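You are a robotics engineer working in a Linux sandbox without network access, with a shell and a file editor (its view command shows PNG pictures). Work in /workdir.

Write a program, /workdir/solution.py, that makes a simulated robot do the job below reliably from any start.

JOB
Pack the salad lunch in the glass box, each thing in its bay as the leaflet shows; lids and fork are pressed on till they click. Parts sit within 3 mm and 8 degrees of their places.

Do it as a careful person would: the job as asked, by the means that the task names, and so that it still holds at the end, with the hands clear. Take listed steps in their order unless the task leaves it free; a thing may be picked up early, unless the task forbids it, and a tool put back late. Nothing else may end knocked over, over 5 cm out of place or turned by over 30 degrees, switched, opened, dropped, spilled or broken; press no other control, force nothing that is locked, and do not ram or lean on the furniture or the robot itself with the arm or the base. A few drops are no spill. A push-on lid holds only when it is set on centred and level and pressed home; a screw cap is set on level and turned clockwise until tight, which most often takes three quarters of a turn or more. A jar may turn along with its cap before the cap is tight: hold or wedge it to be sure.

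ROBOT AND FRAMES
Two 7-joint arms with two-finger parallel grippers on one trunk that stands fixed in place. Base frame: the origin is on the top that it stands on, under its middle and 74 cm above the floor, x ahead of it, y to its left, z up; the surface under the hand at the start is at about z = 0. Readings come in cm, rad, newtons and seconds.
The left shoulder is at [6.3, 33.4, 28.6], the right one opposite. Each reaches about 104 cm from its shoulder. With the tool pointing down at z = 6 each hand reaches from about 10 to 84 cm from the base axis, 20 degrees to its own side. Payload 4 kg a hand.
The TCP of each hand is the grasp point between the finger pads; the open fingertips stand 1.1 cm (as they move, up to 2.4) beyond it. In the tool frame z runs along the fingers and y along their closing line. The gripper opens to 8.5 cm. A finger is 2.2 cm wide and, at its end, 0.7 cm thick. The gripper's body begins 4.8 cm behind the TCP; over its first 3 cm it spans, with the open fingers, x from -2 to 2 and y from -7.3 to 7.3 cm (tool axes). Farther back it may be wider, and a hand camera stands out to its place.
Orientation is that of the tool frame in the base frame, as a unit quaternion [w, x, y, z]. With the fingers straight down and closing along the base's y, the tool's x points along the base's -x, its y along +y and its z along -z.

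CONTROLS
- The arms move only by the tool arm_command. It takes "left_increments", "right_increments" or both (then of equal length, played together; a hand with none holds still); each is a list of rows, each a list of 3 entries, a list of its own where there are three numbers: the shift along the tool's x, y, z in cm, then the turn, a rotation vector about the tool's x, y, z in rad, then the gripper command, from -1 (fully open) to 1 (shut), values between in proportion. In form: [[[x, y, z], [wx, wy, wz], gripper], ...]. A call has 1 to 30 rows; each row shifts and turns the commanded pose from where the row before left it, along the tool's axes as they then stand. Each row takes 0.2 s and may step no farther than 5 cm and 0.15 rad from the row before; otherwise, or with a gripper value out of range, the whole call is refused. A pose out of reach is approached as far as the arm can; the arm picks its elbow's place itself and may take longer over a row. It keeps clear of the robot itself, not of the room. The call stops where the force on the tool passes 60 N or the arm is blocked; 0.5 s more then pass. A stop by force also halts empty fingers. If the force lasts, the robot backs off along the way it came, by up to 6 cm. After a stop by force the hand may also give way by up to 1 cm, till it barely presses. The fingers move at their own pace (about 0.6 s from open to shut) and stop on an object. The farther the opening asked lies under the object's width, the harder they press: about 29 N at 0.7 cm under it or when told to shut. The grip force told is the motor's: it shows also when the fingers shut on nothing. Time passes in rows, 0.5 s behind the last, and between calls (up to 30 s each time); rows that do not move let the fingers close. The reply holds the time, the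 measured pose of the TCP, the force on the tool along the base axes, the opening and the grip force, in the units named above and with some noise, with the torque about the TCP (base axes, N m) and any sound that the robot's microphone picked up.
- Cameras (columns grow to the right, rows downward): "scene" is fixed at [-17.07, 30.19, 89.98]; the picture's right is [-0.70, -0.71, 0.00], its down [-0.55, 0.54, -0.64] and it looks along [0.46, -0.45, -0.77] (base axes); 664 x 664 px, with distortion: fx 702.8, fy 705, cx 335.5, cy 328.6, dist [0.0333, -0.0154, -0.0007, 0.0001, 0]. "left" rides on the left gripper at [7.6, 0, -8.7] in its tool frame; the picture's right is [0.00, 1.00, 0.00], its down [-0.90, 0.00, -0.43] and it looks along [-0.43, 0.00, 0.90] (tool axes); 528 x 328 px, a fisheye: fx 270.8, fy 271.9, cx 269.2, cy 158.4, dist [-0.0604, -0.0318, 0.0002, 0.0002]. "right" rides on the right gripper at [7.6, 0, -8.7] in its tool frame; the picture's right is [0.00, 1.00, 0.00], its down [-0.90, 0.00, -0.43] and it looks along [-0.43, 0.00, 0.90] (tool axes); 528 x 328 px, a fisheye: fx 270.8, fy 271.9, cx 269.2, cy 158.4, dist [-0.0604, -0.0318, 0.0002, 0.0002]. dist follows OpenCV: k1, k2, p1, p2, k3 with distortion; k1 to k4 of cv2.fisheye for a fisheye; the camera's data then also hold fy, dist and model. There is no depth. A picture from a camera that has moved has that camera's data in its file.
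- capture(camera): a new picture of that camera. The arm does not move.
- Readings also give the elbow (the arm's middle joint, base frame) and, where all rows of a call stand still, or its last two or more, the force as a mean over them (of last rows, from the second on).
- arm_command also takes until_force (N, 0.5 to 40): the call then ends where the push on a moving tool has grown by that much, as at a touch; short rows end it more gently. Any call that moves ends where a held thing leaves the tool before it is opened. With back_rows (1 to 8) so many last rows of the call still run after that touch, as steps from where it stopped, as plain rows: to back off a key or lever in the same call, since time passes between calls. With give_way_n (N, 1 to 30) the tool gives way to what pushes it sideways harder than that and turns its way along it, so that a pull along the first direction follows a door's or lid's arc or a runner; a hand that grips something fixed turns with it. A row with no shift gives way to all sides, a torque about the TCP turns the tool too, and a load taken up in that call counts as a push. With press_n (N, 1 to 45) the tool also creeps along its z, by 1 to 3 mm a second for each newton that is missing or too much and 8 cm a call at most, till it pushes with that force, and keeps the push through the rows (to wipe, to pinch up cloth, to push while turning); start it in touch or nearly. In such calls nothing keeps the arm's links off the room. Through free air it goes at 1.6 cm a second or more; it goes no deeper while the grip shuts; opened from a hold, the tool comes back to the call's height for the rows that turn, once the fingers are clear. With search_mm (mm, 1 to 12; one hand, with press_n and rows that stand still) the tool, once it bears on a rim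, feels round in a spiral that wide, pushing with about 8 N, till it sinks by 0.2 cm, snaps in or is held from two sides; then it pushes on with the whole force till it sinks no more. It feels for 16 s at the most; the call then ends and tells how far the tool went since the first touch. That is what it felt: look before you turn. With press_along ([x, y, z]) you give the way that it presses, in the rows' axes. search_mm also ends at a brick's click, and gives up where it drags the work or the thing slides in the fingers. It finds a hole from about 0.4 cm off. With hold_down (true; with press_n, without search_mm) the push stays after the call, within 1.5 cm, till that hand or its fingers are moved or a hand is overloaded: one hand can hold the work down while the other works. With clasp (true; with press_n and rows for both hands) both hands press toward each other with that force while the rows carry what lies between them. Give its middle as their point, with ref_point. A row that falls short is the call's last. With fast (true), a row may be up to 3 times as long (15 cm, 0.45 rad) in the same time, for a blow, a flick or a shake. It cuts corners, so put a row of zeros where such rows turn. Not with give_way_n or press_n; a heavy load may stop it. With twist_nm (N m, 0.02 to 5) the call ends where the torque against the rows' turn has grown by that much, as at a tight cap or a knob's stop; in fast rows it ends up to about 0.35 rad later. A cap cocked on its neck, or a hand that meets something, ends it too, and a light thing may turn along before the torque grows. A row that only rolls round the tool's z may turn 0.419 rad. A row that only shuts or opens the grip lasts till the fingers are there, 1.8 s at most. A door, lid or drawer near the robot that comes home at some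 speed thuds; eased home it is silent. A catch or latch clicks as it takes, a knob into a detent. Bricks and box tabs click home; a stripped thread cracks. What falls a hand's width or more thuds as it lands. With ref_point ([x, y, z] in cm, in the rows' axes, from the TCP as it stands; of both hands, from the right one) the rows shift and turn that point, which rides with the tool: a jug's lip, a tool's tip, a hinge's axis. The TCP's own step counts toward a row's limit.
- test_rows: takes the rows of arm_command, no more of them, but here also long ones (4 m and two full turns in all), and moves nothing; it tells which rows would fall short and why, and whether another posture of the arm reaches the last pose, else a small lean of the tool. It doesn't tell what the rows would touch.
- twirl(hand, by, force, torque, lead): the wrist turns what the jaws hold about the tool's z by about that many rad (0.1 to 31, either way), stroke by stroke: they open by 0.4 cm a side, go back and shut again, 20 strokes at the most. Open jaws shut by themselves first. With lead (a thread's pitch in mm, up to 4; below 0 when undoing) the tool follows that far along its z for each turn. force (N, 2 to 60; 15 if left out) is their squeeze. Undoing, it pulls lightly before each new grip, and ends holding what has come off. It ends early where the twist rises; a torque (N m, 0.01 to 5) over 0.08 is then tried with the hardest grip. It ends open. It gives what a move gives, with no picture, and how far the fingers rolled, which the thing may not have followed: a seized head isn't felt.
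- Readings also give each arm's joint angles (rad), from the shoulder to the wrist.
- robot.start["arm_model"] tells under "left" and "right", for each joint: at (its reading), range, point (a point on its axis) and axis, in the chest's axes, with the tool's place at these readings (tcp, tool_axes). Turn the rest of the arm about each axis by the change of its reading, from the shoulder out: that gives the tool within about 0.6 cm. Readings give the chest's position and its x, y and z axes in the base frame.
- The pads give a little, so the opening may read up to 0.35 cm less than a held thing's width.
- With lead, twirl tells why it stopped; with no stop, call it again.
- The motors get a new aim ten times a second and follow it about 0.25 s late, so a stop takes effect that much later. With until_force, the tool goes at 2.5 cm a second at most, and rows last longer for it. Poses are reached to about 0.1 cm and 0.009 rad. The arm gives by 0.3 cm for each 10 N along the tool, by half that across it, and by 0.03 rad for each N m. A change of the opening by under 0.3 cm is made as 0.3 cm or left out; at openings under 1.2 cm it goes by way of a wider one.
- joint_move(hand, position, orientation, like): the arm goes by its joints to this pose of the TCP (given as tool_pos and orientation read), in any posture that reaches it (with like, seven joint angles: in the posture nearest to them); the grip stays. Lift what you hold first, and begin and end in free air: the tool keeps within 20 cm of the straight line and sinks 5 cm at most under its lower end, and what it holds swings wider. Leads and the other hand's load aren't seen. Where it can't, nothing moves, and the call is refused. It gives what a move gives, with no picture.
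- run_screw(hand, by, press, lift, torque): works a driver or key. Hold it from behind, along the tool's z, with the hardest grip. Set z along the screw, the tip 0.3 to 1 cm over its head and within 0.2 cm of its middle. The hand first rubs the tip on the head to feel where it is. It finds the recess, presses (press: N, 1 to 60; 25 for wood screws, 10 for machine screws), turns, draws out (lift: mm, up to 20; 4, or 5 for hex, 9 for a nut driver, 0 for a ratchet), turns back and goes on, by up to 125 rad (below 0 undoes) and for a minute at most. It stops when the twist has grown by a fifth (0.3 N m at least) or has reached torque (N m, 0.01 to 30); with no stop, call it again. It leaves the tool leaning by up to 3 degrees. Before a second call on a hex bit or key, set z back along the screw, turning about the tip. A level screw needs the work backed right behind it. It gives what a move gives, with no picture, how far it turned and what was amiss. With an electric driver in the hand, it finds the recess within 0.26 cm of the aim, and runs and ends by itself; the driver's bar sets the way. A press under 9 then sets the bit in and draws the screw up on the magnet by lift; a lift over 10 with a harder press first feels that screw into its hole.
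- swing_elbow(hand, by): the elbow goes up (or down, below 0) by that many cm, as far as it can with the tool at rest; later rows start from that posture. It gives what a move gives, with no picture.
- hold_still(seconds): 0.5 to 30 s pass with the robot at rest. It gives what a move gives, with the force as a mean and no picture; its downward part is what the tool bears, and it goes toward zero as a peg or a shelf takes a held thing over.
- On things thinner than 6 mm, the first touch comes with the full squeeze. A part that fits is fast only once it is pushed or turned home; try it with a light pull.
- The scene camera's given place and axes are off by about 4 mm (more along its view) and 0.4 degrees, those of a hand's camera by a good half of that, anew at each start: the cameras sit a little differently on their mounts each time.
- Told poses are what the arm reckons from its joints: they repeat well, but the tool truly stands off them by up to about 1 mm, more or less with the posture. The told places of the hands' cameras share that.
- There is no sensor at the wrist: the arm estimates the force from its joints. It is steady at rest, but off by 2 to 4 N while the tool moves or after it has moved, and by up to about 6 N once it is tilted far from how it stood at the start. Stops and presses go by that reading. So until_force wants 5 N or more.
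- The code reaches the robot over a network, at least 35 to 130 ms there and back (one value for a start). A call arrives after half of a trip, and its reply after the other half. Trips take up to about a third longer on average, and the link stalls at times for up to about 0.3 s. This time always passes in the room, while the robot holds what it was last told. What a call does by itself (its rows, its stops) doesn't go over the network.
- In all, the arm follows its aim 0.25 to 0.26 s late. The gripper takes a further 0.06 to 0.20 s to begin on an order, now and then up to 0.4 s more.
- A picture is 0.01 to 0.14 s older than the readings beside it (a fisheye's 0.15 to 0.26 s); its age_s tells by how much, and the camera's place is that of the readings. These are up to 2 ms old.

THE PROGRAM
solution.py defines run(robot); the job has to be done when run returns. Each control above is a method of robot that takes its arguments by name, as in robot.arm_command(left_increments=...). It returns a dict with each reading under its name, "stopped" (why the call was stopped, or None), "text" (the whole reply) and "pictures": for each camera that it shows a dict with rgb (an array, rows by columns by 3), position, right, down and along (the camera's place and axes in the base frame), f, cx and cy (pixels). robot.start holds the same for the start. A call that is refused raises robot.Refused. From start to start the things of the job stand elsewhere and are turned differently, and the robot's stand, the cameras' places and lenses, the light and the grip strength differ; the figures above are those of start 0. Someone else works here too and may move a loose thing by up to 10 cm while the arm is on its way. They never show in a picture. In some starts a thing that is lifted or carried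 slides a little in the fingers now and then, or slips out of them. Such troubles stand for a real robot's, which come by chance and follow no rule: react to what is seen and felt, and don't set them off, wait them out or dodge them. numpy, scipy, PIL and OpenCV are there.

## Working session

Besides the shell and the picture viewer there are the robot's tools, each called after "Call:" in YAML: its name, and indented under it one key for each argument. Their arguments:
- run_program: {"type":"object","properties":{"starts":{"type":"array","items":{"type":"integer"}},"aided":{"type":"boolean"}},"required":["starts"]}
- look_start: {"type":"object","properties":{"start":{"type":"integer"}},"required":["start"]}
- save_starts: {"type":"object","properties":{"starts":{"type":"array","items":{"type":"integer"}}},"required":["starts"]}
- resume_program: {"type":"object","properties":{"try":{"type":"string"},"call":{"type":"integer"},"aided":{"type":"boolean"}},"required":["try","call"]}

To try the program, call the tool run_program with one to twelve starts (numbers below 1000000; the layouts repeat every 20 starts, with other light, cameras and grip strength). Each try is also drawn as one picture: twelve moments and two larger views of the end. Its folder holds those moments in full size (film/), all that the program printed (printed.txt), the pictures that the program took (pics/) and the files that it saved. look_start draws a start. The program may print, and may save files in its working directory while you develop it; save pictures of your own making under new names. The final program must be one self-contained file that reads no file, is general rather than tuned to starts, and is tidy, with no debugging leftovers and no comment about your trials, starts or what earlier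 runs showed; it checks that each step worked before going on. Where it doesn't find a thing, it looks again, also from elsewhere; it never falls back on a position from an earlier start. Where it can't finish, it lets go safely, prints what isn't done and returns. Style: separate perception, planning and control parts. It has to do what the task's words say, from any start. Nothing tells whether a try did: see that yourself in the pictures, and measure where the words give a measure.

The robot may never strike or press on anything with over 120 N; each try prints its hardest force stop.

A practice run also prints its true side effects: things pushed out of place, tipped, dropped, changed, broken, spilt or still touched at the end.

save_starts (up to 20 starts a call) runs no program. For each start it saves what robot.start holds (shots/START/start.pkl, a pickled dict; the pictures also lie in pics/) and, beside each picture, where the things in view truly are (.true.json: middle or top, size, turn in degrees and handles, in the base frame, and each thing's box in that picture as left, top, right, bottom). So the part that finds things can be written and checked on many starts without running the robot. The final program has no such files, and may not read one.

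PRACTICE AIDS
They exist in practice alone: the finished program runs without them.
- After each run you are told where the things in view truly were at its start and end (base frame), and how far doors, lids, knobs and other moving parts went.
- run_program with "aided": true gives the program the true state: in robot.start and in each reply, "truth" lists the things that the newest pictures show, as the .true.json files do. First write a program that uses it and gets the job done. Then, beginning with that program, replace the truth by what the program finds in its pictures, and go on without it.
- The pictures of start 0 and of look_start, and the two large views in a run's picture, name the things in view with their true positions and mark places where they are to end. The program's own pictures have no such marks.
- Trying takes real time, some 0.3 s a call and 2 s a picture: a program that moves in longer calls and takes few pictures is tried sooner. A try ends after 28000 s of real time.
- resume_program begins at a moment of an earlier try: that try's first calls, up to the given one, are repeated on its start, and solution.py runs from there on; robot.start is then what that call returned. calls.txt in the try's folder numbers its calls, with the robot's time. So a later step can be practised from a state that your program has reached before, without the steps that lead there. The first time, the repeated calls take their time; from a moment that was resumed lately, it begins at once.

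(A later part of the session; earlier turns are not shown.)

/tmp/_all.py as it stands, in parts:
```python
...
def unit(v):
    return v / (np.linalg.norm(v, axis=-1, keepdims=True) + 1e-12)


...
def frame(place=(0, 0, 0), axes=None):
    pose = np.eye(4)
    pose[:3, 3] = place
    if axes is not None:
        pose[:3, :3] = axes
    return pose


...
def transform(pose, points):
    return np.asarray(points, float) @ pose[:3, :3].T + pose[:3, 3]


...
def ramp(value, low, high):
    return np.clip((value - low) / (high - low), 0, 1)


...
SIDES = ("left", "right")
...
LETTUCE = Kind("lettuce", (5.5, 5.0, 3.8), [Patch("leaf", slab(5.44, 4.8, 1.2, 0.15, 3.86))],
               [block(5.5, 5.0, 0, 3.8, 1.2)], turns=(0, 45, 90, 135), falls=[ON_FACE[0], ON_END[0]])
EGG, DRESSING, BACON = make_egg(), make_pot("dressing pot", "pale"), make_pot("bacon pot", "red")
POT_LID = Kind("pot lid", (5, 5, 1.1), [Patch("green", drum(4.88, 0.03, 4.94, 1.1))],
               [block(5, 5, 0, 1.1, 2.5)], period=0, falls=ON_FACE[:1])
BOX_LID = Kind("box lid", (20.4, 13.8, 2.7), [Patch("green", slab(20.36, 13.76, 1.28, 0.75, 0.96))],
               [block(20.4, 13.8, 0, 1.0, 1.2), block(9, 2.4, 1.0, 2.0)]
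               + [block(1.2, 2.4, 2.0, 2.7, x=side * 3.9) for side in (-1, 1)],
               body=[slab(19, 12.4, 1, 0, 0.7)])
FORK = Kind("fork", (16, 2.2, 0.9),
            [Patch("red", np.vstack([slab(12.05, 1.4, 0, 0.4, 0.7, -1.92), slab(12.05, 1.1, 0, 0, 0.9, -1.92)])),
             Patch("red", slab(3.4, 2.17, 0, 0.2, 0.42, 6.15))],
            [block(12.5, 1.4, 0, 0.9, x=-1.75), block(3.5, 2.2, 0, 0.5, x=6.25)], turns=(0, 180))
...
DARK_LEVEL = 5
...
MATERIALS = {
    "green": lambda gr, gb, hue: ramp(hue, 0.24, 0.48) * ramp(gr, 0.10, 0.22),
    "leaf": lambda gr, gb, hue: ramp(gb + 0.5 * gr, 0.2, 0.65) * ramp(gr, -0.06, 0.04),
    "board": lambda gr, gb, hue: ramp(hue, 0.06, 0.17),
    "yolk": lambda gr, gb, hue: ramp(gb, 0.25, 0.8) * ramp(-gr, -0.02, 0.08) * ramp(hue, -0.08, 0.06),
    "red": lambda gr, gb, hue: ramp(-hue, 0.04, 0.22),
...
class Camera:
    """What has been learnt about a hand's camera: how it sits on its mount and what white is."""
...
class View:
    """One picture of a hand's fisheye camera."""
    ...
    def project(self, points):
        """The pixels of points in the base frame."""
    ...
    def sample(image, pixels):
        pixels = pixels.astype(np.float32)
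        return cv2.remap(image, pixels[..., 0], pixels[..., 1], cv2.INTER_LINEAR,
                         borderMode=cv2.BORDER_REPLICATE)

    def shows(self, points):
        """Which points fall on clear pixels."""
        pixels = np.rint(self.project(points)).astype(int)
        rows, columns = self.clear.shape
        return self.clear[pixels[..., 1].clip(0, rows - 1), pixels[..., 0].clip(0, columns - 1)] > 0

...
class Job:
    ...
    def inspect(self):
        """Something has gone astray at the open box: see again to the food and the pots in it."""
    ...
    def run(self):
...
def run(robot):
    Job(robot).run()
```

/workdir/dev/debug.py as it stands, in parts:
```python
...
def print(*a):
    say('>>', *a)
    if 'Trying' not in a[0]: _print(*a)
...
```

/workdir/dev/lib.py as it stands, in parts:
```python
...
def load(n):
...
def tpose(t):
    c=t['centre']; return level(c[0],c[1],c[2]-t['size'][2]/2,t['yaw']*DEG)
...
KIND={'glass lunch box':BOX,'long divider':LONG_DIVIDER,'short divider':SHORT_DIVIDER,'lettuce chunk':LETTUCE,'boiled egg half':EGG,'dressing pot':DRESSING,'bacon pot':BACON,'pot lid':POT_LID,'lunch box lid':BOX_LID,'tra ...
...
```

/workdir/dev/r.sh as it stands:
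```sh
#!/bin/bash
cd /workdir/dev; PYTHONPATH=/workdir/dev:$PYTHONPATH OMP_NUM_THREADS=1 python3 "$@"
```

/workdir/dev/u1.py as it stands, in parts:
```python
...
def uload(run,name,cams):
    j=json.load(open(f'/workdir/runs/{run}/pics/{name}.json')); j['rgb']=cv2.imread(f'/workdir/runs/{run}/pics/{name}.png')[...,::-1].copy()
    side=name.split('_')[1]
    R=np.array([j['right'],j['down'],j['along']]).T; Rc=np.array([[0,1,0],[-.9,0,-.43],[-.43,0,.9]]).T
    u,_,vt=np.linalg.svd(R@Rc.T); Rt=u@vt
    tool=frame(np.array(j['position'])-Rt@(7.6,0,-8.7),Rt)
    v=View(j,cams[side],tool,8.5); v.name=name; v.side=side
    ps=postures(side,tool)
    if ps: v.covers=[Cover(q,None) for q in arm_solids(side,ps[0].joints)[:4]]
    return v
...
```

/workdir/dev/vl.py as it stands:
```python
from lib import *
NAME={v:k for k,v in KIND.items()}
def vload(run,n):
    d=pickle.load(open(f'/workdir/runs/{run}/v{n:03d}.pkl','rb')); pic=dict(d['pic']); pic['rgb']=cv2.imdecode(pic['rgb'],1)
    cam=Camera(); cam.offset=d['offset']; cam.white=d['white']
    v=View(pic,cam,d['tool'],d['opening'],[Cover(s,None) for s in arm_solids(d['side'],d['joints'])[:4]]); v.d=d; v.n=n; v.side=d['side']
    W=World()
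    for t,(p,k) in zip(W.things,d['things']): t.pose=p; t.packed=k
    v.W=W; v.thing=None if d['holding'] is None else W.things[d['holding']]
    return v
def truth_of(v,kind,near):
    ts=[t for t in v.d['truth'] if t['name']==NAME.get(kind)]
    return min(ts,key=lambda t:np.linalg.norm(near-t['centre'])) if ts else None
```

View /tmp/m.png

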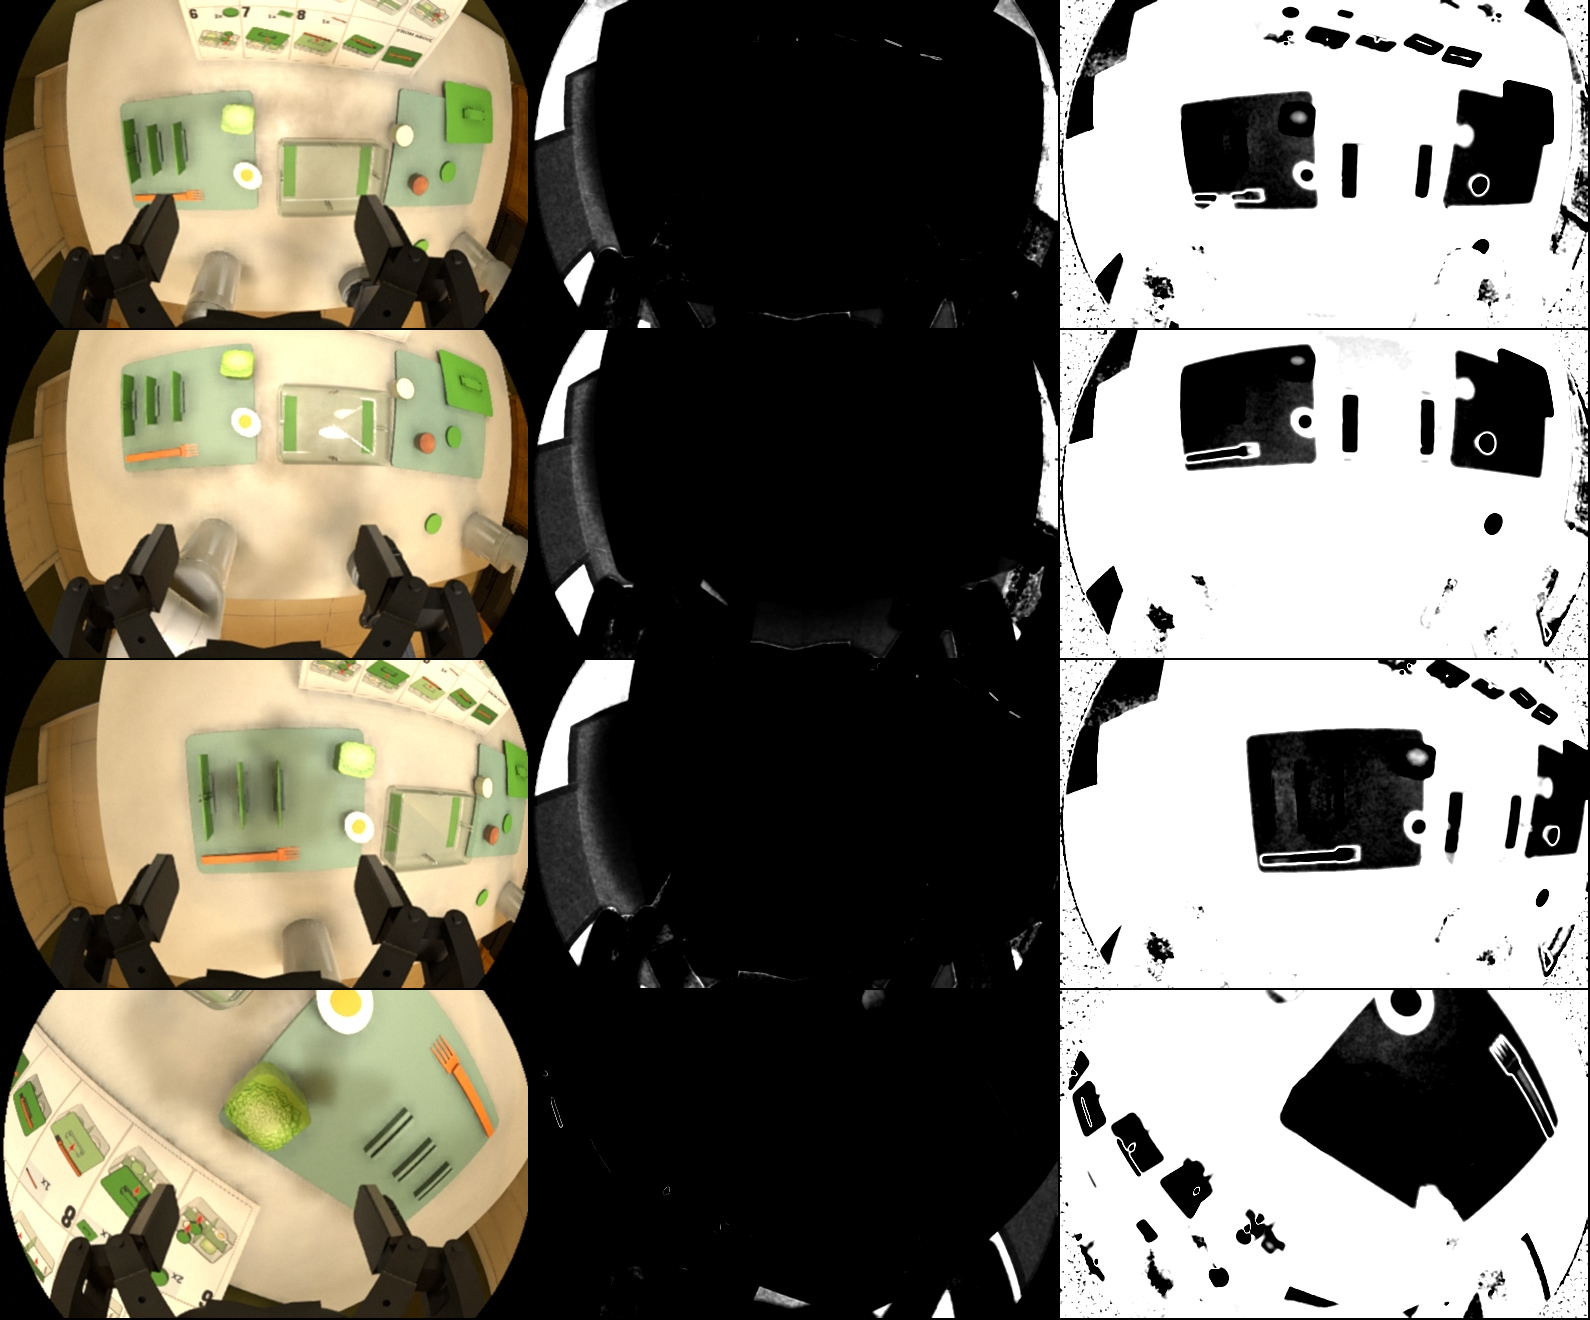

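```bash
cd /workdir/dev; cat > u2.py <<'EOF'
from vl import *
from multiprocessing import Pool
SPOT={EGG:[(-.2,0,2.3)],FORK:[(-5,0,.9),(0,0,.9),(3,0,.9),(5,0,.4)],BACON:[(0,0,3.2),(.8,0,3.2),(-.8,0,3.2)],DRESSING:[(0,0,3.2)],LETTUCE:[(0,0,3.8),(1.8,0,3.8),(-1.8,0,3.8),(0,1.6,3.8),(0,-1.6,3.8)],POT_LID:[(0,0,1.1)],BOX_LID:[(0,4,1),(0,-4,1)]}
def one(run):
    out=[]
    for f in sorted(glob.glob(run+'/v*.pkl')):
        d=pickle.load(open(f,'rb'))
        if not d['truth']: continue
        n=int(f[-7:-4])
        if n<7:
            w=[pickle.load(open(g,'rb')) for g in sorted(glob.glob(run+'/v*.pkl'))[6:17]]
            d['white']=next(x['white'] for x in w if x['side']==d['side'])
        pic=dict(d['pic']); pic['rgb']=cv2.imdecode(pic['rgb'],1); cam=Camera(); cam.offset=d['offset']; cam.white=d['white']
        v=View(pic,cam,d['tool'],d['opening'])
        for t in d['truth']:
            k=KIND.get(t['name'])
            if k not in SPOT or t['tilt']>5 or t['centre'][2]>3.3 or t['foot_top_z'][0]>1.3: continue
            if abs(t['foot_top_z'][0]-.7)<.1: continue
            P=transform(tpose(t),np.array(SPOT[k],float))
            if not v.shows(P).all() or unit(v.eye-P[0])[2]<.75: continue
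            for c in v.sample(v.smooth,v.project(P)[None])[0]: out.append((run.split('/')[-1],n,k.name,*c,*cam.white))
    return out
runs=[r for r in sorted(glob.glob('/workdir/runs/0[2-4]*')) if os.path.exists(r+'/v017.pkl')]
print(len(runs),os.cpu_count())
with Pool(8) as p: R=sum(p.map(one,runs),[])
pickle.dump(R,open('/tmp/cols.pkl','wb')); print(len(R))
EOF
time ./r.sh u2.py; ls ../shots 2>/dev/null | wc -l; ls data
```

```text
167 2
34610
20
0.pkl
1.pkl
10.pkl
11.pkl
12.pkl
13.pkl
14.pkl
15.pkl
16.pkl
17.pkl
18.pkl
19.pkl
2.pkl
3.pkl
4.pkl
5.pkl
6.pkl
7.pkl
8.pkl
9.pkl
real	1m11.973s
user	2m3.471s
sys	0m8.334s
```

Call:
save_starts:
  starts: [1000,1001,1002,1003,1004,1005,1006,1007,1008,1009,1010,1011,1012,1013,1014,1015,1016,1017,1018,142]

```text
shots/1000: start.pkl, pics/000_scene.true.json, pics/000_right.true.json, pics/000_left.true.json
shots/1001: start.pkl, pics/000_scene.true.json, pics/000_right.true.json, pics/000_left.true.json
shots/1002: start.pkl, pics/000_scene.true.json, pics/000_right.true.json, pics/000_left.true.json
shots/1003: start.pkl, pics/000_scene.true.json, pics/000_right.true.json, pics/000_left.true.json
shots/1004: start.pkl, pics/000_scene.true.json, pics/000_right.true.json, pics/000_left.true.json
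shots/1005: start.pkl, pics/000_scene.true.json, pics/000_right.true.json, pics/000_left.true.json
shots/1006: start.pkl, pics/000_scene.true.json, pics/000_right.true.json, pics/000_left.true.json
shots/1007: start.pkl, pics/000_scene.true.json, pics/000_right.true.json, pics/000_left.true.json
shots/1008: start.pkl, pics/000_scene.true.json, pics/000_right.true.json, pics/000_left.true.json
shots/1009: start.pkl, pics/000_scene.true.json, pics/000_right.true.json, pics/000_left.true.json
shots/1010: start.pkl, pics/000_scene.true.json, pics/000_right.true.json, pics/000_left.true.json
shots/1011: start.pkl, pics/000_scene.true.json, pics/000_right.true.json, pics/000_left.true.json
shots/1012: start.pkl, pics/000_scene.true.json, pics/000_right.true.json, pics/000_left.true.json
shots/1013: start.pkl, pics/000_scene.true.json, pics/000_right.true.json, pics/000_left.true.json
shots/1014: start.pkl, pics/000_scene.true.json, pics/000_right.true.json, pics/000_left.true.json
shots/1015: start.pkl, pics/000_scene.true.json, pics/000_right.true.json, pics/000_left.true.json
shots/1016: start.pkl, pics/000_scene.true.json, pics/000_right.true.json, pics/000_left.true.json
shots/1017: start.pkl, pics/000_scene.true.json, pics/000_right.true.json, pics/000_left.true.json
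shots/1018: start.pkl, pics/000_scene.true.json, pics/000_right.true.json, pics/000_left.true.json
shots/142: start.pkl, pics/000_scene.true.json, pics/000_right.true.json, pics/000_left.true.json
```

```bash
cd /workdir/dev; cat > u3.py <<'EOF'
from lib import *
R=pickle.load(open('/tmp/cols.pkl','rb'))
MAT={'egg':'yolk','fork':'red','bacon pot':'red','dressing pot':'pale','lettuce':'leaf','pot lid':'green','box lid':'green'}
import inspect
for name,m in MAT.items():
    rows=[r for r in R if r[2]==name]; A=np.array([r[3:] for r in rows]); st=np.array([int(r[0].split('start')[1].split('_')[0]) for r in rows]); n=np.array([r[1] for r in rows])
    r,g,b=((A[:,:3]+DARK_LEVEL)/A[:,3:]).T; gr,gb=np.log(g/r),np.log(g/b); hue=gr+.38*gb
    args=(gr,gb,hue,ramp(A[:,0],243,252))[:len(inspect.signature(MATERIALS[m]).parameters)]
    L=MATERIALS[m](*args); res=[]
    for s in np.unique(st):
        k=(st==s)&(n<7)
        if k.any(): res.append((L[k].mean(),s,np.median(A[k,:3],0).round(),np.median(gr[k]).round(2),np.median(gb[k]).round(2),np.median(hue[k]).round(2)))
    res.sort(key=lambda x:x[0]); print(name,len(res),'median',round(res[len(res)//2][0],2), 'clipped share of starts',np.mean([x[2].max()>250 for x in res]).round(2))
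    for x in res[:6]: print('   ',round(x[0],2),*x[1:])
    res.sort(key=lambda x:-x[2].sum()); print('    brightest',[(int(x[1]),*map(int,x[2]),round(float(x[0]),2)) for x in res[:5]])
EOF
./r.sh u3.py; python3 - <<'EOF'
import cv2,numpy as np
T=[]
for s in list(range(1000,1019))+[142]:
    im=cv2.imread(f'/workdir/shots/{s}/pics/000_left.png'); im=cv2.resize(im,(352,219),interpolation=cv2.INTER_AREA); cv2.putText(im,str(s),(3,14),0,.5,(255,0,255)); T.append(im)
cv2.imwrite('/tmp/e.png',np.vstack([np.hstack(T[i:i+4]) for i in range(0,20,4)]))
EOF
```

```text
egg 90 median 1.0 clipped share of starts 0.1
    0.33 108 [255. 241.  75.] 0.04 0.84 0.36
    0.53 49 [251. 210.  81.] -0.09 0.62 0.16
    0.54 10 [241. 207.  89.] -0.03 0.49 0.18
    0.77 92 [252. 202.  78.] -0.1 0.67 0.15
    0.86 93 [247. 183.  57.] -0.15 0.83 0.22
    0.91 1 [216. 153.  38.] -0.21 1.08 0.21
    brightest [(108, 255, 241, 75, 0.33), (49, 251, 210, 81, 0.53), (10, 241, 207, 89, 0.54), (92, 252, 202, 78, 0.77), (48, 255, 202, 56, 1.0)]
fork 100 median 1.0 clipped share of starts 0.01
    0.74 10 [233. 151.  84.] -0.3 0.22 -0.21
    0.76 98 [152.  95.  56.] -0.34 0.26 -0.22
    0.88 17 [205. 118.  59.] -0.36 0.37 -0.21
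    0.94 104 [253. 138.  62.] -0.36 0.41 -0.22
    0.94 1 [212. 122.  57.] -0.43 0.44 -0.26
    0.94 108 [240. 141.  60.] -0.43 0.45 -0.25
    brightest [(6, 247, 159, 81, 0.95), (10, 233, 151, 84, 0.74), (104, 253, 138, 62, 0.94), (53, 231, 143, 76, 0.98), (94, 238, 139, 69, 0.98)]
bacon pot 89 median 1.0 clipped share of starts 0.0
    0.95 98 [146.  84.  55.] -0.43 0.18 -0.36
    1.0 0 [160.  97.  61.] -0.42 0.23 -0.34
    1.0 1 [116.  64.  36.] -0.45 0.22 -0.36
    1.0 2 [182. 105.  62.] -0.4 0.23 -0.32
    1.0 3 [127.  74.  42.] -0.45 0.24 -0.35
    1.0 5 [148.  86.  52.] -0.42 0.2 -0.35
    brightest [(49, 214, 118, 68, 1.0), (108, 204, 122, 72, 1.0), (10, 207, 121, 66, 1.0), (35, 197, 116, 74, 1.0), (99, 203, 116, 67, 1.0)]
dressing pot 73 median 1.0 clipped share of starts 0.22
    0.8 93 [255. 237. 179.] 0.11 -0.01 0.1
    0.81 17 [255. 245. 190.] 0.09 0.01 0.1
    0.88 91 [254. 236. 173.] 0.09 0.0 0.08
    0.95 97 [249. 225. 167.] 0.03 0.02 0.02
    0.98 95 [253. 236. 176.] 0.03 0.02 0.03
    0.98 86 [254. 234. 173.] 0.03 0.01 0.03
    brightest [(99, 255, 255, 228, 0.99), (35, 255, 255, 219, 1.0), (37, 254, 251, 205, 1.0), (77, 255, 252, 194, 1.0), (16, 243, 240, 209, 1.0)]
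lettuce 57 median 0.6 clipped share of starts 0.0
    0.41 35 [230. 238. 137.] 0.15 0.31 0.25
    0.42 103 [207. 213. 123.] 0.15 0.28 0.27
    0.42 99 [243. 245. 139.] 0.14 0.29 0.24
    0.43 94 [222. 211. 111.] 0.16 0.31 0.27
    0.46 23 [196. 205. 109.] 0.16 0.31 0.29
    0.47 3 [193. 206. 114.] 0.16 0.32 0.29
    brightest [(99, 243, 245, 139, 0.42), (35, 230, 238, 137, 0.41), (16, 220, 236, 123, 0.62), (65, 218, 226, 123, 0.57), (5, 216, 225, 109, 0.58)]
pot lid 100 median 1.0 clipped share of starts 0.0
    0.94 51 [ 93. 137.  44.] 0.39 0.63 0.65
    0.95 75 [101. 139.  54.] 0.39 0.6 0.61
    0.95 30 [107. 154.  63.] 0.41 0.63 0.64
    0.95 91 [100. 126.  43.] 0.39 0.65 0.66
    0.95 1 [107. 143.  60.] 0.39 0.53 0.59
    0.95 11 [ 77. 113.  37.] 0.4 0.7 0.67
    brightest [(10, 129, 175, 62, 0.97), (73, 126, 173, 67, 1.0), (93, 136, 169, 61, 1.0), (99, 132, 166, 64, 1.0), (41, 122, 162, 76, 0.97)]
box lid 96 median 1.0 clipped share of starts 0.0
    0.91 93 [163. 183.  91.] 0.33 0.38 0.48
    0.98 92 [101. 153.  53.] 0.38 0.52 0.58
    0.98 1 [101. 136.  57.] 0.4 0.52 0.59
    0.98 35 [114. 162.  67.] 0.46 0.63 0.71
    0.98 41 [115. 160.  74.] 0.4 0.51 0.6
    0.99 75 [ 80. 119.  41.] 0.47 0.66 0.71
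    brightest [(93, 163, 183, 91, 0.91), (73, 136, 182, 88, 1.0), (6, 124, 173, 89, 1.0), (33, 129, 166, 77, 1.0), (16, 123, 157, 73, 1.0)]
```

View /tmp/e.png

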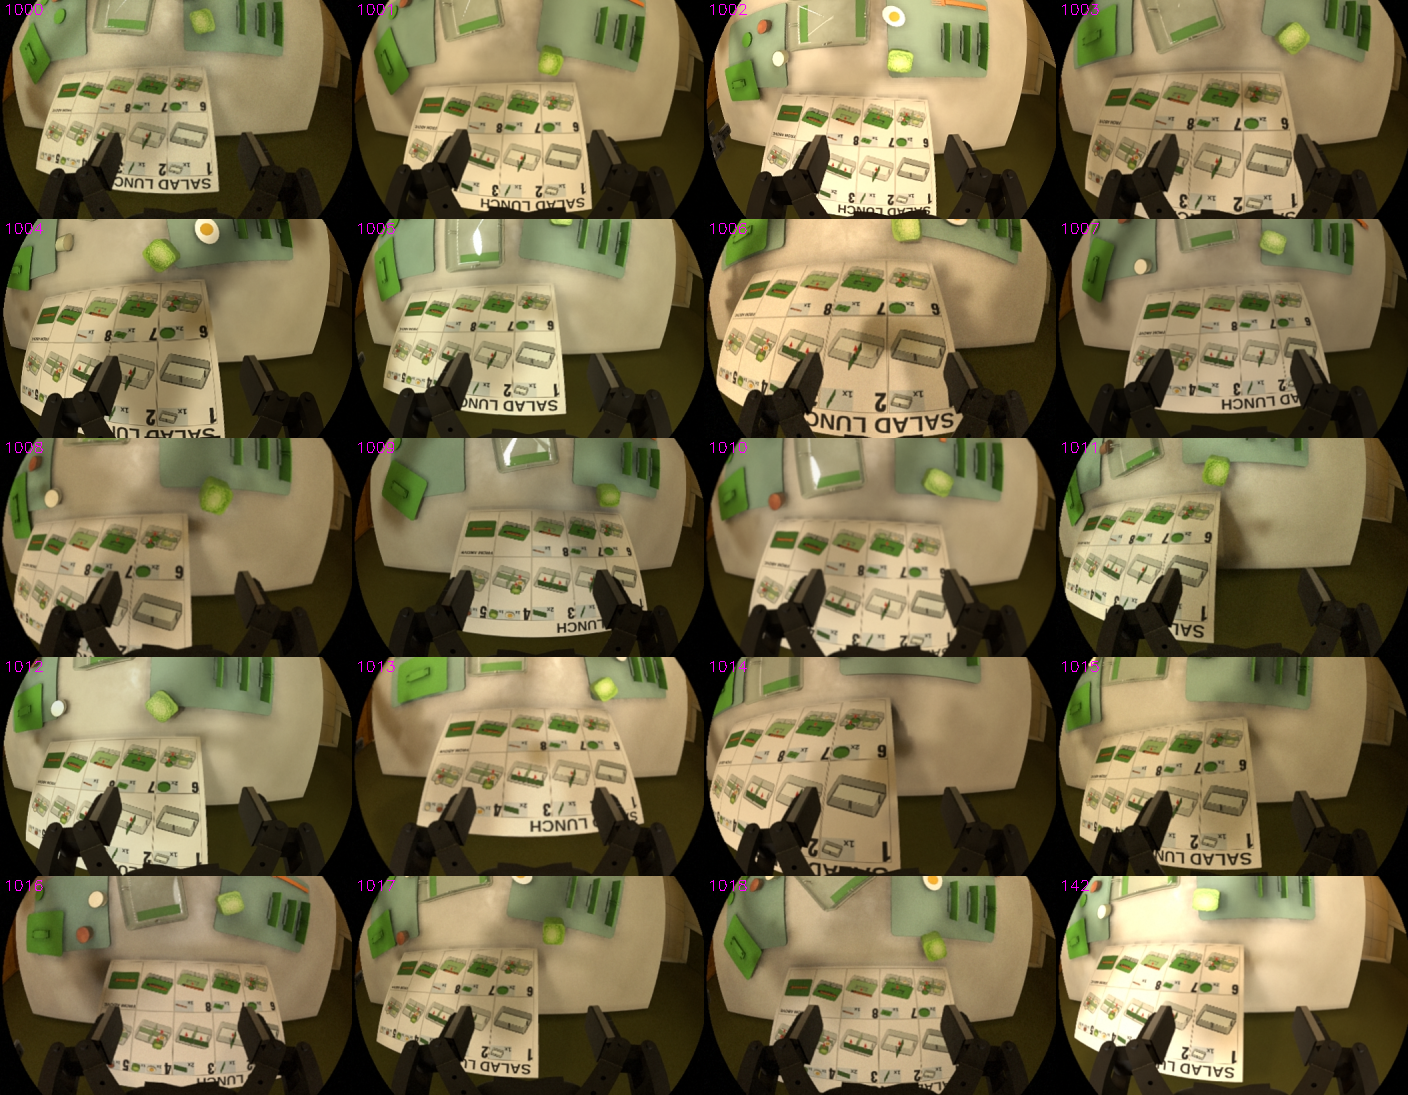

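Call:
save_starts:
  starts: [1020,1021,1022,1023,1024,1025,1026,1027,1028,1029,1030,1031,1032,1033,1034,1035,1036,1037,1038,1039]

```text
shots/1020: start.pkl, pics/000_scene.true.json, pics/000_right.true.json, pics/000_left.true.json
shots/1021: start.pkl, pics/000_scene.true.json, pics/000_right.true.json, pics/000_left.true.json
shots/1022: start.pkl, pics/000_scene.true.json, pics/000_right.true.json, pics/000_left.true.json
shots/1023: start.pkl, pics/000_scene.true.json, pics/000_right.true.json, pics/000_left.true.json
shots/1024: start.pkl, pics/000_scene.true.json, pics/000_right.true.json, pics/000_left.true.json
shots/1025: start.pkl, pics/000_scene.true.json, pics/000_right.true.json, pics/000_left.true.json
shots/1026: start.pkl, pics/000_scene.true.json, pics/000_right.true.json, pics/000_left.true.json
shots/1027: start.pkl, pics/000_scene.true.json, pics/000_right.true.json, pics/000_left.true.json
shots/1028: start.pkl, pics/000_scene.true.json, pics/000_right.true.json, pics/000_left.true.json
shots/1029: start.pkl, pics/000_scene.true.json, pics/000_right.true.json, pics/000_left.true.json
shots/1030: start.pkl, pics/000_scene.true.json, pics/000_right.true.json, pics/000_left.true.json
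shots/1031: start.pkl, pics/000_scene.true.json, pics/000_right.true.json, pics/000_left.true.json
shots/1032: start.pkl, pics/000_scene.true.json, pics/000_right.true.json, pics/000_left.true.json
shots/1033: start.pkl, pics/000_scene.true.json, pics/000_right.true.json, pics/000_left.true.json
shots/1034: start.pkl, pics/000_scene.true.json, pics/000_right.true.json, pics/000_left.true.json
shots/1035: start.pkl, pics/000_scene.true.json, pics/000_right.true.json, pics/000_left.true.json
shots/1036: start.pkl, pics/000_scene.true.json, pics/000_right.true.json, pics/000_left.true.json
shots/1037: start.pkl, pics/000_scene.true.json, pics/000_right.true.json, pics/000_left.true.json
shots/1038: start.pkl, pics/000_scene.true.json, pics/000_right.true.json, pics/000_left.true.json
shots/1039: start.pkl, pics/000_scene.true.json, pics/000_right.true.json, pics/000_left.true.json
```

Call:
save_starts:
  starts: [1040,1041,1042,1043,1044,1045,1046,1047,1048,1049,1050,1051,1052,1053,1054,1055,1056,1057,1058,1059]

```text
shots/1040: start.pkl, pics/000_scene.true.json, pics/000_right.true.json, pics/000_left.true.json
shots/1041: start.pkl, pics/000_scene.true.json, pics/000_right.true.json, pics/000_left.true.json
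shots/1042: start.pkl, pics/000_scene.true.json, pics/000_right.true.json, pics/000_left.true.json
shots/1043: start.pkl, pics/000_scene.true.json, pics/000_right.true.json, pics/000_left.true.json
shots/1044: start.pkl, pics/000_scene.true.json, pics/000_right.true.json, pics/000_left.true.json
shots/1045: start.pkl, pics/000_scene.true.json, pics/000_right.true.json, pics/000_left.true.json
shots/1046: start.pkl, pics/000_scene.true.json, pics/000_right.true.json, pics/000_left.true.json
shots/1047: start.pkl, pics/000_scene.true.json, pics/000_right.true.json, pics/000_left.true.json
shots/1048: start.pkl, pics/000_scene.true.json, pics/000_right.true.json, pics/000_left.true.json
shots/1049: start.pkl, pics/000_scene.true.json, pics/000_right.true.json, pics/000_left.true.json
shots/1050: start.pkl, pics/000_scene.true.json, pics/000_right.true.json, pics/000_left.true.json
shots/1051: start.pkl, pics/000_scene.true.json, pics/000_right.true.json, pics/000_left.true.json
shots/1052: start.pkl, pics/000_scene.true.json, pics/000_right.true.json, pics/000_left.true.json
shots/1053: start.pkl, pics/000_scene.true.json, pics/000_right.true.json, pics/000_left.true.json
shots/1054: start.pkl, pics/000_scene.true.json, pics/000_right.true.json, pics/000_left.true.json
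shots/1055: start.pkl, pics/000_scene.true.json, pics/000_right.true.json, pics/000_left.true.json
shots/1056: start.pkl, pics/000_scene.true.json, pics/000_right.true.json, pics/000_left.true.json
shots/1057: start.pkl, pics/000_scene.true.json, pics/000_right.true.json, pics/000_left.true.json
shots/1058: start.pkl, pics/000_scene.true.json, pics/000_right.true.json, pics/000_left.true.json
shots/1059: start.pkl, pics/000_scene.true.json, pics/000_right.true.json, pics/000_left.true.json
```

Call:
save_starts:
  starts: [1060,1061,1062,1063,1064,1065,1066,1067,1068,1069,1070,1071,1072,1073,1074,1075,1076,1077,1078,1079]

```text
shots/1060: start.pkl, pics/000_scene.true.json, pics/000_right.true.json, pics/000_left.true.json
shots/1061: start.pkl, pics/000_scene.true.json, pics/000_right.true.json, pics/000_left.true.json
shots/1062: start.pkl, pics/000_scene.true.json, pics/000_right.true.json, pics/000_left.true.json
shots/1063: start.pkl, pics/000_scene.true.json, pics/000_right.true.json, pics/000_left.true.json
shots/1064: start.pkl, pics/000_scene.true.json, pics/000_right.true.json, pics/000_left.true.json
shots/1065: start.pkl, pics/000_scene.true.json, pics/000_right.true.json, pics/000_left.true.json
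shots/1066: start.pkl, pics/000_scene.true.json, pics/000_right.true.json, pics/000_left.true.json
shots/1067: start.pkl, pics/000_scene.true.json, pics/000_right.true.json, pics/000_left.true.json
shots/1068: start.pkl, pics/000_scene.true.json, pics/000_right.true.json, pics/000_left.true.json
shots/1069: start.pkl, pics/000_scene.true.json, pics/000_right.true.json, pics/000_left.true.json
shots/1070: start.pkl, pics/000_scene.true.json, pics/000_right.true.json, pics/000_left.true.json
shots/1071: start.pkl, pics/000_scene.true.json, pics/000_right.true.json, pics/000_left.true.json
shots/1072: start.pkl, pics/000_scene.true.json, pics/000_right.true.json, pics/000_left.true.json
shots/1073: start.pkl, pics/000_scene.true.json, pics/000_right.true.json, pics/000_left.true.json
shots/1074: start.pkl, pics/000_scene.true.json, pics/000_right.true.json, pics/000_left.true.json
shots/1075: start.pkl, pics/000_scene.true.json, pics/000_right.true.json, pics/000_left.true.json
shots/1076: start.pkl, pics/000_scene.true.json, pics/000_right.true.json, pics/000_left.true.json
shots/1077: start.pkl, pics/000_scene.true.json, pics/000_right.true.json, pics/000_left.true.json
shots/1078: start.pkl, pics/000_scene.true.json, pics/000_right.true.json, pics/000_left.true.json
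shots/1079: start.pkl, pics/000_scene.true.json, pics/000_right.true.json, pics/000_left.true.json
```

Call:
save_starts:
  starts: [1080,1081,1082,1083,1084,1085,1086,1087,1088,1089,1090,1091,1092,1093,1094,1095,1096,1097,1098,1099]

```text
shots/1080: start.pkl, pics/000_scene.true.json, pics/000_right.true.json, pics/000_left.true.json
shots/1081: start.pkl, pics/000_scene.true.json, pics/000_right.true.json, pics/000_left.true.json
shots/1082: start.pkl, pics/000_scene.true.json, pics/000_right.true.json, pics/000_left.true.json
shots/1083: start.pkl, pics/000_scene.true.json, pics/000_right.true.json, pics/000_left.true.json
shots/1084: start.pkl, pics/000_scene.true.json, pics/000_right.true.json, pics/000_left.true.json
shots/1085: start.pkl, pics/000_scene.true.json, pics/000_right.true.json, pics/000_left.true.json
shots/1086: start.pkl, pics/000_scene.true.json, pics/000_right.true.json, pics/000_left.true.json
shots/1087: start.pkl, pics/000_scene.true.json, pics/000_right.true.json, pics/000_left.true.json
shots/1088: start.pkl, pics/000_scene.true.json, pics/000_right.true.json, pics/000_left.true.json
shots/1089: start.pkl, pics/000_scene.true.json, pics/000_right.true.json, pics/000_left.true.json
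shots/1090: start.pkl, pics/000_scene.true.json, pics/000_right.true.json, pics/000_left.true.json
shots/1091: start.pkl, pics/000_scene.true.json, pics/000_right.true.json, pics/000_left.true.json
shots/1092: start.pkl, pics/000_scene.true.json, pics/000_right.true.json, pics/000_left.true.json
shots/1093: start.pkl, pics/000_scene.true.json, pics/000_right.true.json, pics/000_left.true.json
shots/1094: start.pkl, pics/000_scene.true.json, pics/000_right.true.json, pics/000_left.true.json
shots/1095: start.pkl, pics/000_scene.true.json, pics/000_right.true.json, pics/000_left.true.json
shots/1096: start.pkl, pics/000_scene.true.json, pics/000_right.true.json, pics/000_left.true.json
shots/1097: start.pkl, pics/000_scene.true.json, pics/000_right.true.json, pics/000_left.true.json
shots/1098: start.pkl, pics/000_scene.true.json, pics/000_right.true.json, pics/000_left.true.json
shots/1099: start.pkl, pics/000_scene.true.json, pics/000_right.true.json, pics/000_left.true.json
```

Call:
save_starts:
  starts: [1100,1101,1102,1103,1104,1105,1106,1107,1108,1109,1110,1111,1112,1113,1114,1115,1116,1117,1118,1119]

```text
shots/1100: start.pkl, pics/000_scene.true.json, pics/000_right.true.json, pics/000_left.true.json
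shots/1101: start.pkl, pics/000_scene.true.json, pics/000_right.true.json, pics/000_left.true.json
shots/1102: start.pkl, pics/000_scene.true.json, pics/000_right.true.json, pics/000_left.true.json
shots/1103: start.pkl, pics/000_scene.true.json, pics/000_right.true.json, pics/000_left.true.json
shots/1104: start.pkl, pics/000_scene.true.json, pics/000_right.true.json, pics/000_left.true.json
shots/1105: start.pkl, pics/000_scene.true.json, pics/000_right.true.json, pics/000_left.true.json
shots/1106: start.pkl, pics/000_scene.true.json, pics/000_right.true.json, pics/000_left.true.json
shots/1107: start.pkl, pics/000_scene.true.json, pics/000_right.true.json, pics/000_left.true.json
shots/1108: start.pkl, pics/000_scene.true.json, pics/000_right.true.json, pics/000_left.true.json
shots/1109: start.pkl, pics/000_scene.true.json, pics/000_right.true.json, pics/000_left.true.json
shots/1110: start.pkl, pics/000_scene.true.json, pics/000_right.true.json, pics/000_left.true.json
shots/1111: start.pkl, pics/000_scene.true.json, pics/000_right.true.json, pics/000_left.true.json
shots/1112: start.pkl, pics/000_scene.true.json, pics/000_right.true.json, pics/000_left.true.json
shots/1113: start.pkl, pics/000_scene.true.json, pics/000_right.true.json, pics/000_left.true.json
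shots/1114: start.pkl, pics/000_scene.true.json, pics/000_right.true.json, pics/000_left.true.json
shots/1115: start.pkl, pics/000_scene.true.json, pics/000_right.true.json, pics/000_left.true.json
shots/1116: start.pkl, pics/000_scene.true.json, pics/000_right.true.json, pics/000_left.true.json
shots/1117: start.pkl, pics/000_scene.true.json, pics/000_right.true.json, pics/000_left.true.json
shots/1118: start.pkl, pics/000_scene.true.json, pics/000_right.true.json, pics/000_left.true.json
shots/1119: start.pkl, pics/000_scene.true.json, pics/000_right.true.json, pics/000_left.true.json
```

```bash
cd /workdir/dev; cat > u4.py <<'EOF'
from u1 import *
rows=[]
def metrics(f,side):
    j=json.load(open(f+'.json')); j['rgb']=cv2.imread(f+'.png')[...,::-1].copy()
    R=np.array([j['right'],j['down'],j['along']]).T; Rc=np.array([[0,1,0],[-.9,0,-.43],[-.43,0,.9]]).T
    u,_,vt=np.linalg.svd(R@Rc.T); Rt=u@vt
    v=View(j,Camera(),frame(np.array(j['position'])-Rt@(7.6,0,-8.7),Rt),8.5)
    x,y=np.meshgrid(np.arange(20,50.),np.arange(-50,50.)); P=np.stack([x,y,0*x],-1).reshape(-1,3); P=P[v.shows(P)]
    if len(P)<50: return None
    c=v.sample(v.smooth,v.project(P)[None])[0]; t=c[(c[:,0]>=.95*c[:,1])&(c[:,2]>.55*c[:,1])&(c[:,1]>40)]
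    g=v.rgb[...,1].astype(np.float32); hp=g-cv2.GaussianBlur(g,(0,0),1.5); m=(v.clear>0)&(g>60)&(g<240)
    noise=np.median(abs(hp[m]))/np.median(g[m])
    s1=cv2.GaussianBlur(g,(0,0),.6); s2=cv2.GaussianBlur(g,(0,0),2.5); gr=lambda a:np.percentile(np.hypot(*np.gradient(a))[v.clear>0],99.5)
    return np.percentile(t[:,1],90),np.median(t[:,1]),np.median(np.log(t[:,0]/t[:,1])),np.median(np.log(t[:,2]/t[:,1])),noise*100,gr(s1)/gr(s2)
srcs={int(d.split('/')[-1]):d for d in glob.glob('/workdir/shots/*')}
for d in glob.glob('/workdir/runs/0[2-4]*'):
    if os.path.exists(d+'/pics/000_left.json') and os.path.exists(d+'/printed.txt'): srcs.setdefault(int(d.split('start')[1].split('_')[0]),d)
for s,d in sorted(srcs.items()):
    for side in SIDES:
        m=metrics(f'{d}/pics/000_{side}',side)
        if m: rows.append((s,side=='left',*m))
A=np.array(rows); pickle.dump(A,open('/tmp/light.pkl','wb')); print(len(A))
for k,n in enumerate(['bright90','median','r/g','b/g','noise','sharp']):
    o=np.argsort(A[:,2+k]); f=lambda i:f"{A[i,0]:.0f}{'RL'[int(A[i,1])]}:{A[i,2+k]:.2f}".replace('.00','')
    print(n,'med %.2f'%np.median(A[:,2+k]),'\n  low',*map(f,o[:9]),'\n  high',*map(f,o[::-1][:12]))
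EOF
time ./r.sh u4.py
```

```text
506
bright90 med 170.23 
  low 1075R:104.54 11R:116.77 101R:121.63 107R:130.85 133L:131.54 1050L:132.99 1074R:133.80 133R:133.94 134L:134.83 
  high 142L:254.76 1046R:239.96 1083R:239.81 1097R:232.85 146R:232.61 1049L:231.35 1046L:230.03 1012R:229.83 146L:228.75 1059L:228.48 147L:228.26 1097L:219.50
median med 141.37 
  low 1075R:93.60 101R:99.51 11R:105.45 1056R:107.42 28R:107.99 1074R:108.41 64R:110.10 1050L:110.20 134L:110.77 
  high 142L:227.58 1046R:203.77 1049L:202.93 1046L:201.70 1060R:198.67 146R:195.71 147L:193.90 1083R:192.73 1059L:191.71 92L:191.29 108L:190.43 1112L:189.16
r/g med 0.11 
  low 1028L:-0.05 130R:-0.03 29R:-0.01 1113L:0.03 73L:0.03 100L:0.03 9R:0.03 1084L:0.04 6R:0.04 
  high 93R:0.22 1055R:0.21 104L:0.21 1007R:0.20 1041R:0.19 154R:0.19 1065R:0.18 1077R:0.18 1021R:0.17 23R:0.17 94L:0.17 87L:0.17
b/g med -0.29 
  low 51L:-0.40 104L:-0.39 1055R:-0.39 1057R:-0.37 91R:-0.37 97R:-0.36 102R:-0.36 1041R:-0.36 1015R:-0.36 
  high 1116L:-0.18 147L:-0.19 31L:-0.20 9R:-0.20 26L:-0.20 1104L:-0.20 1042L:-0.20 39L:-0.21 46L:-0.21 1060R:-0.21 109L:-0.21 41L:-0.22
noise med 0.86 
  low 93R:0.41 61R:0.44 30R:0.44 1060R:0.45 58R:0.45 59R:0.46 1100R:0.48 1110R:0.48 33R:0.48 
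  high 101R:1.72 1065R:1.72 133L:1.71 1041L:1.69 33L:1.68 27L:1.68 1103L:1.66 1056L:1.65 31R:1.64 26R:1.63 1091R:1.62 154L:1.61
sharp med 2.44 
  low 36R:1.61 90R:1.71 147R:1.81 95R:1.82 1060R:1.83 1058L:1.84 1033R:1.86 84L:1.86 1036R:1.87 
  high 1115L:3.52 97L:3.45 1075L:3.40 136L:3.39 43L:3.36 1037L:3.23 1020L:3.22 104L:3.19 1040L:3.16 1112L:3.14 151L:3.14 34L:3.14
real	0m10.074s
user	0m8.282s
sys	0m1.175s
```

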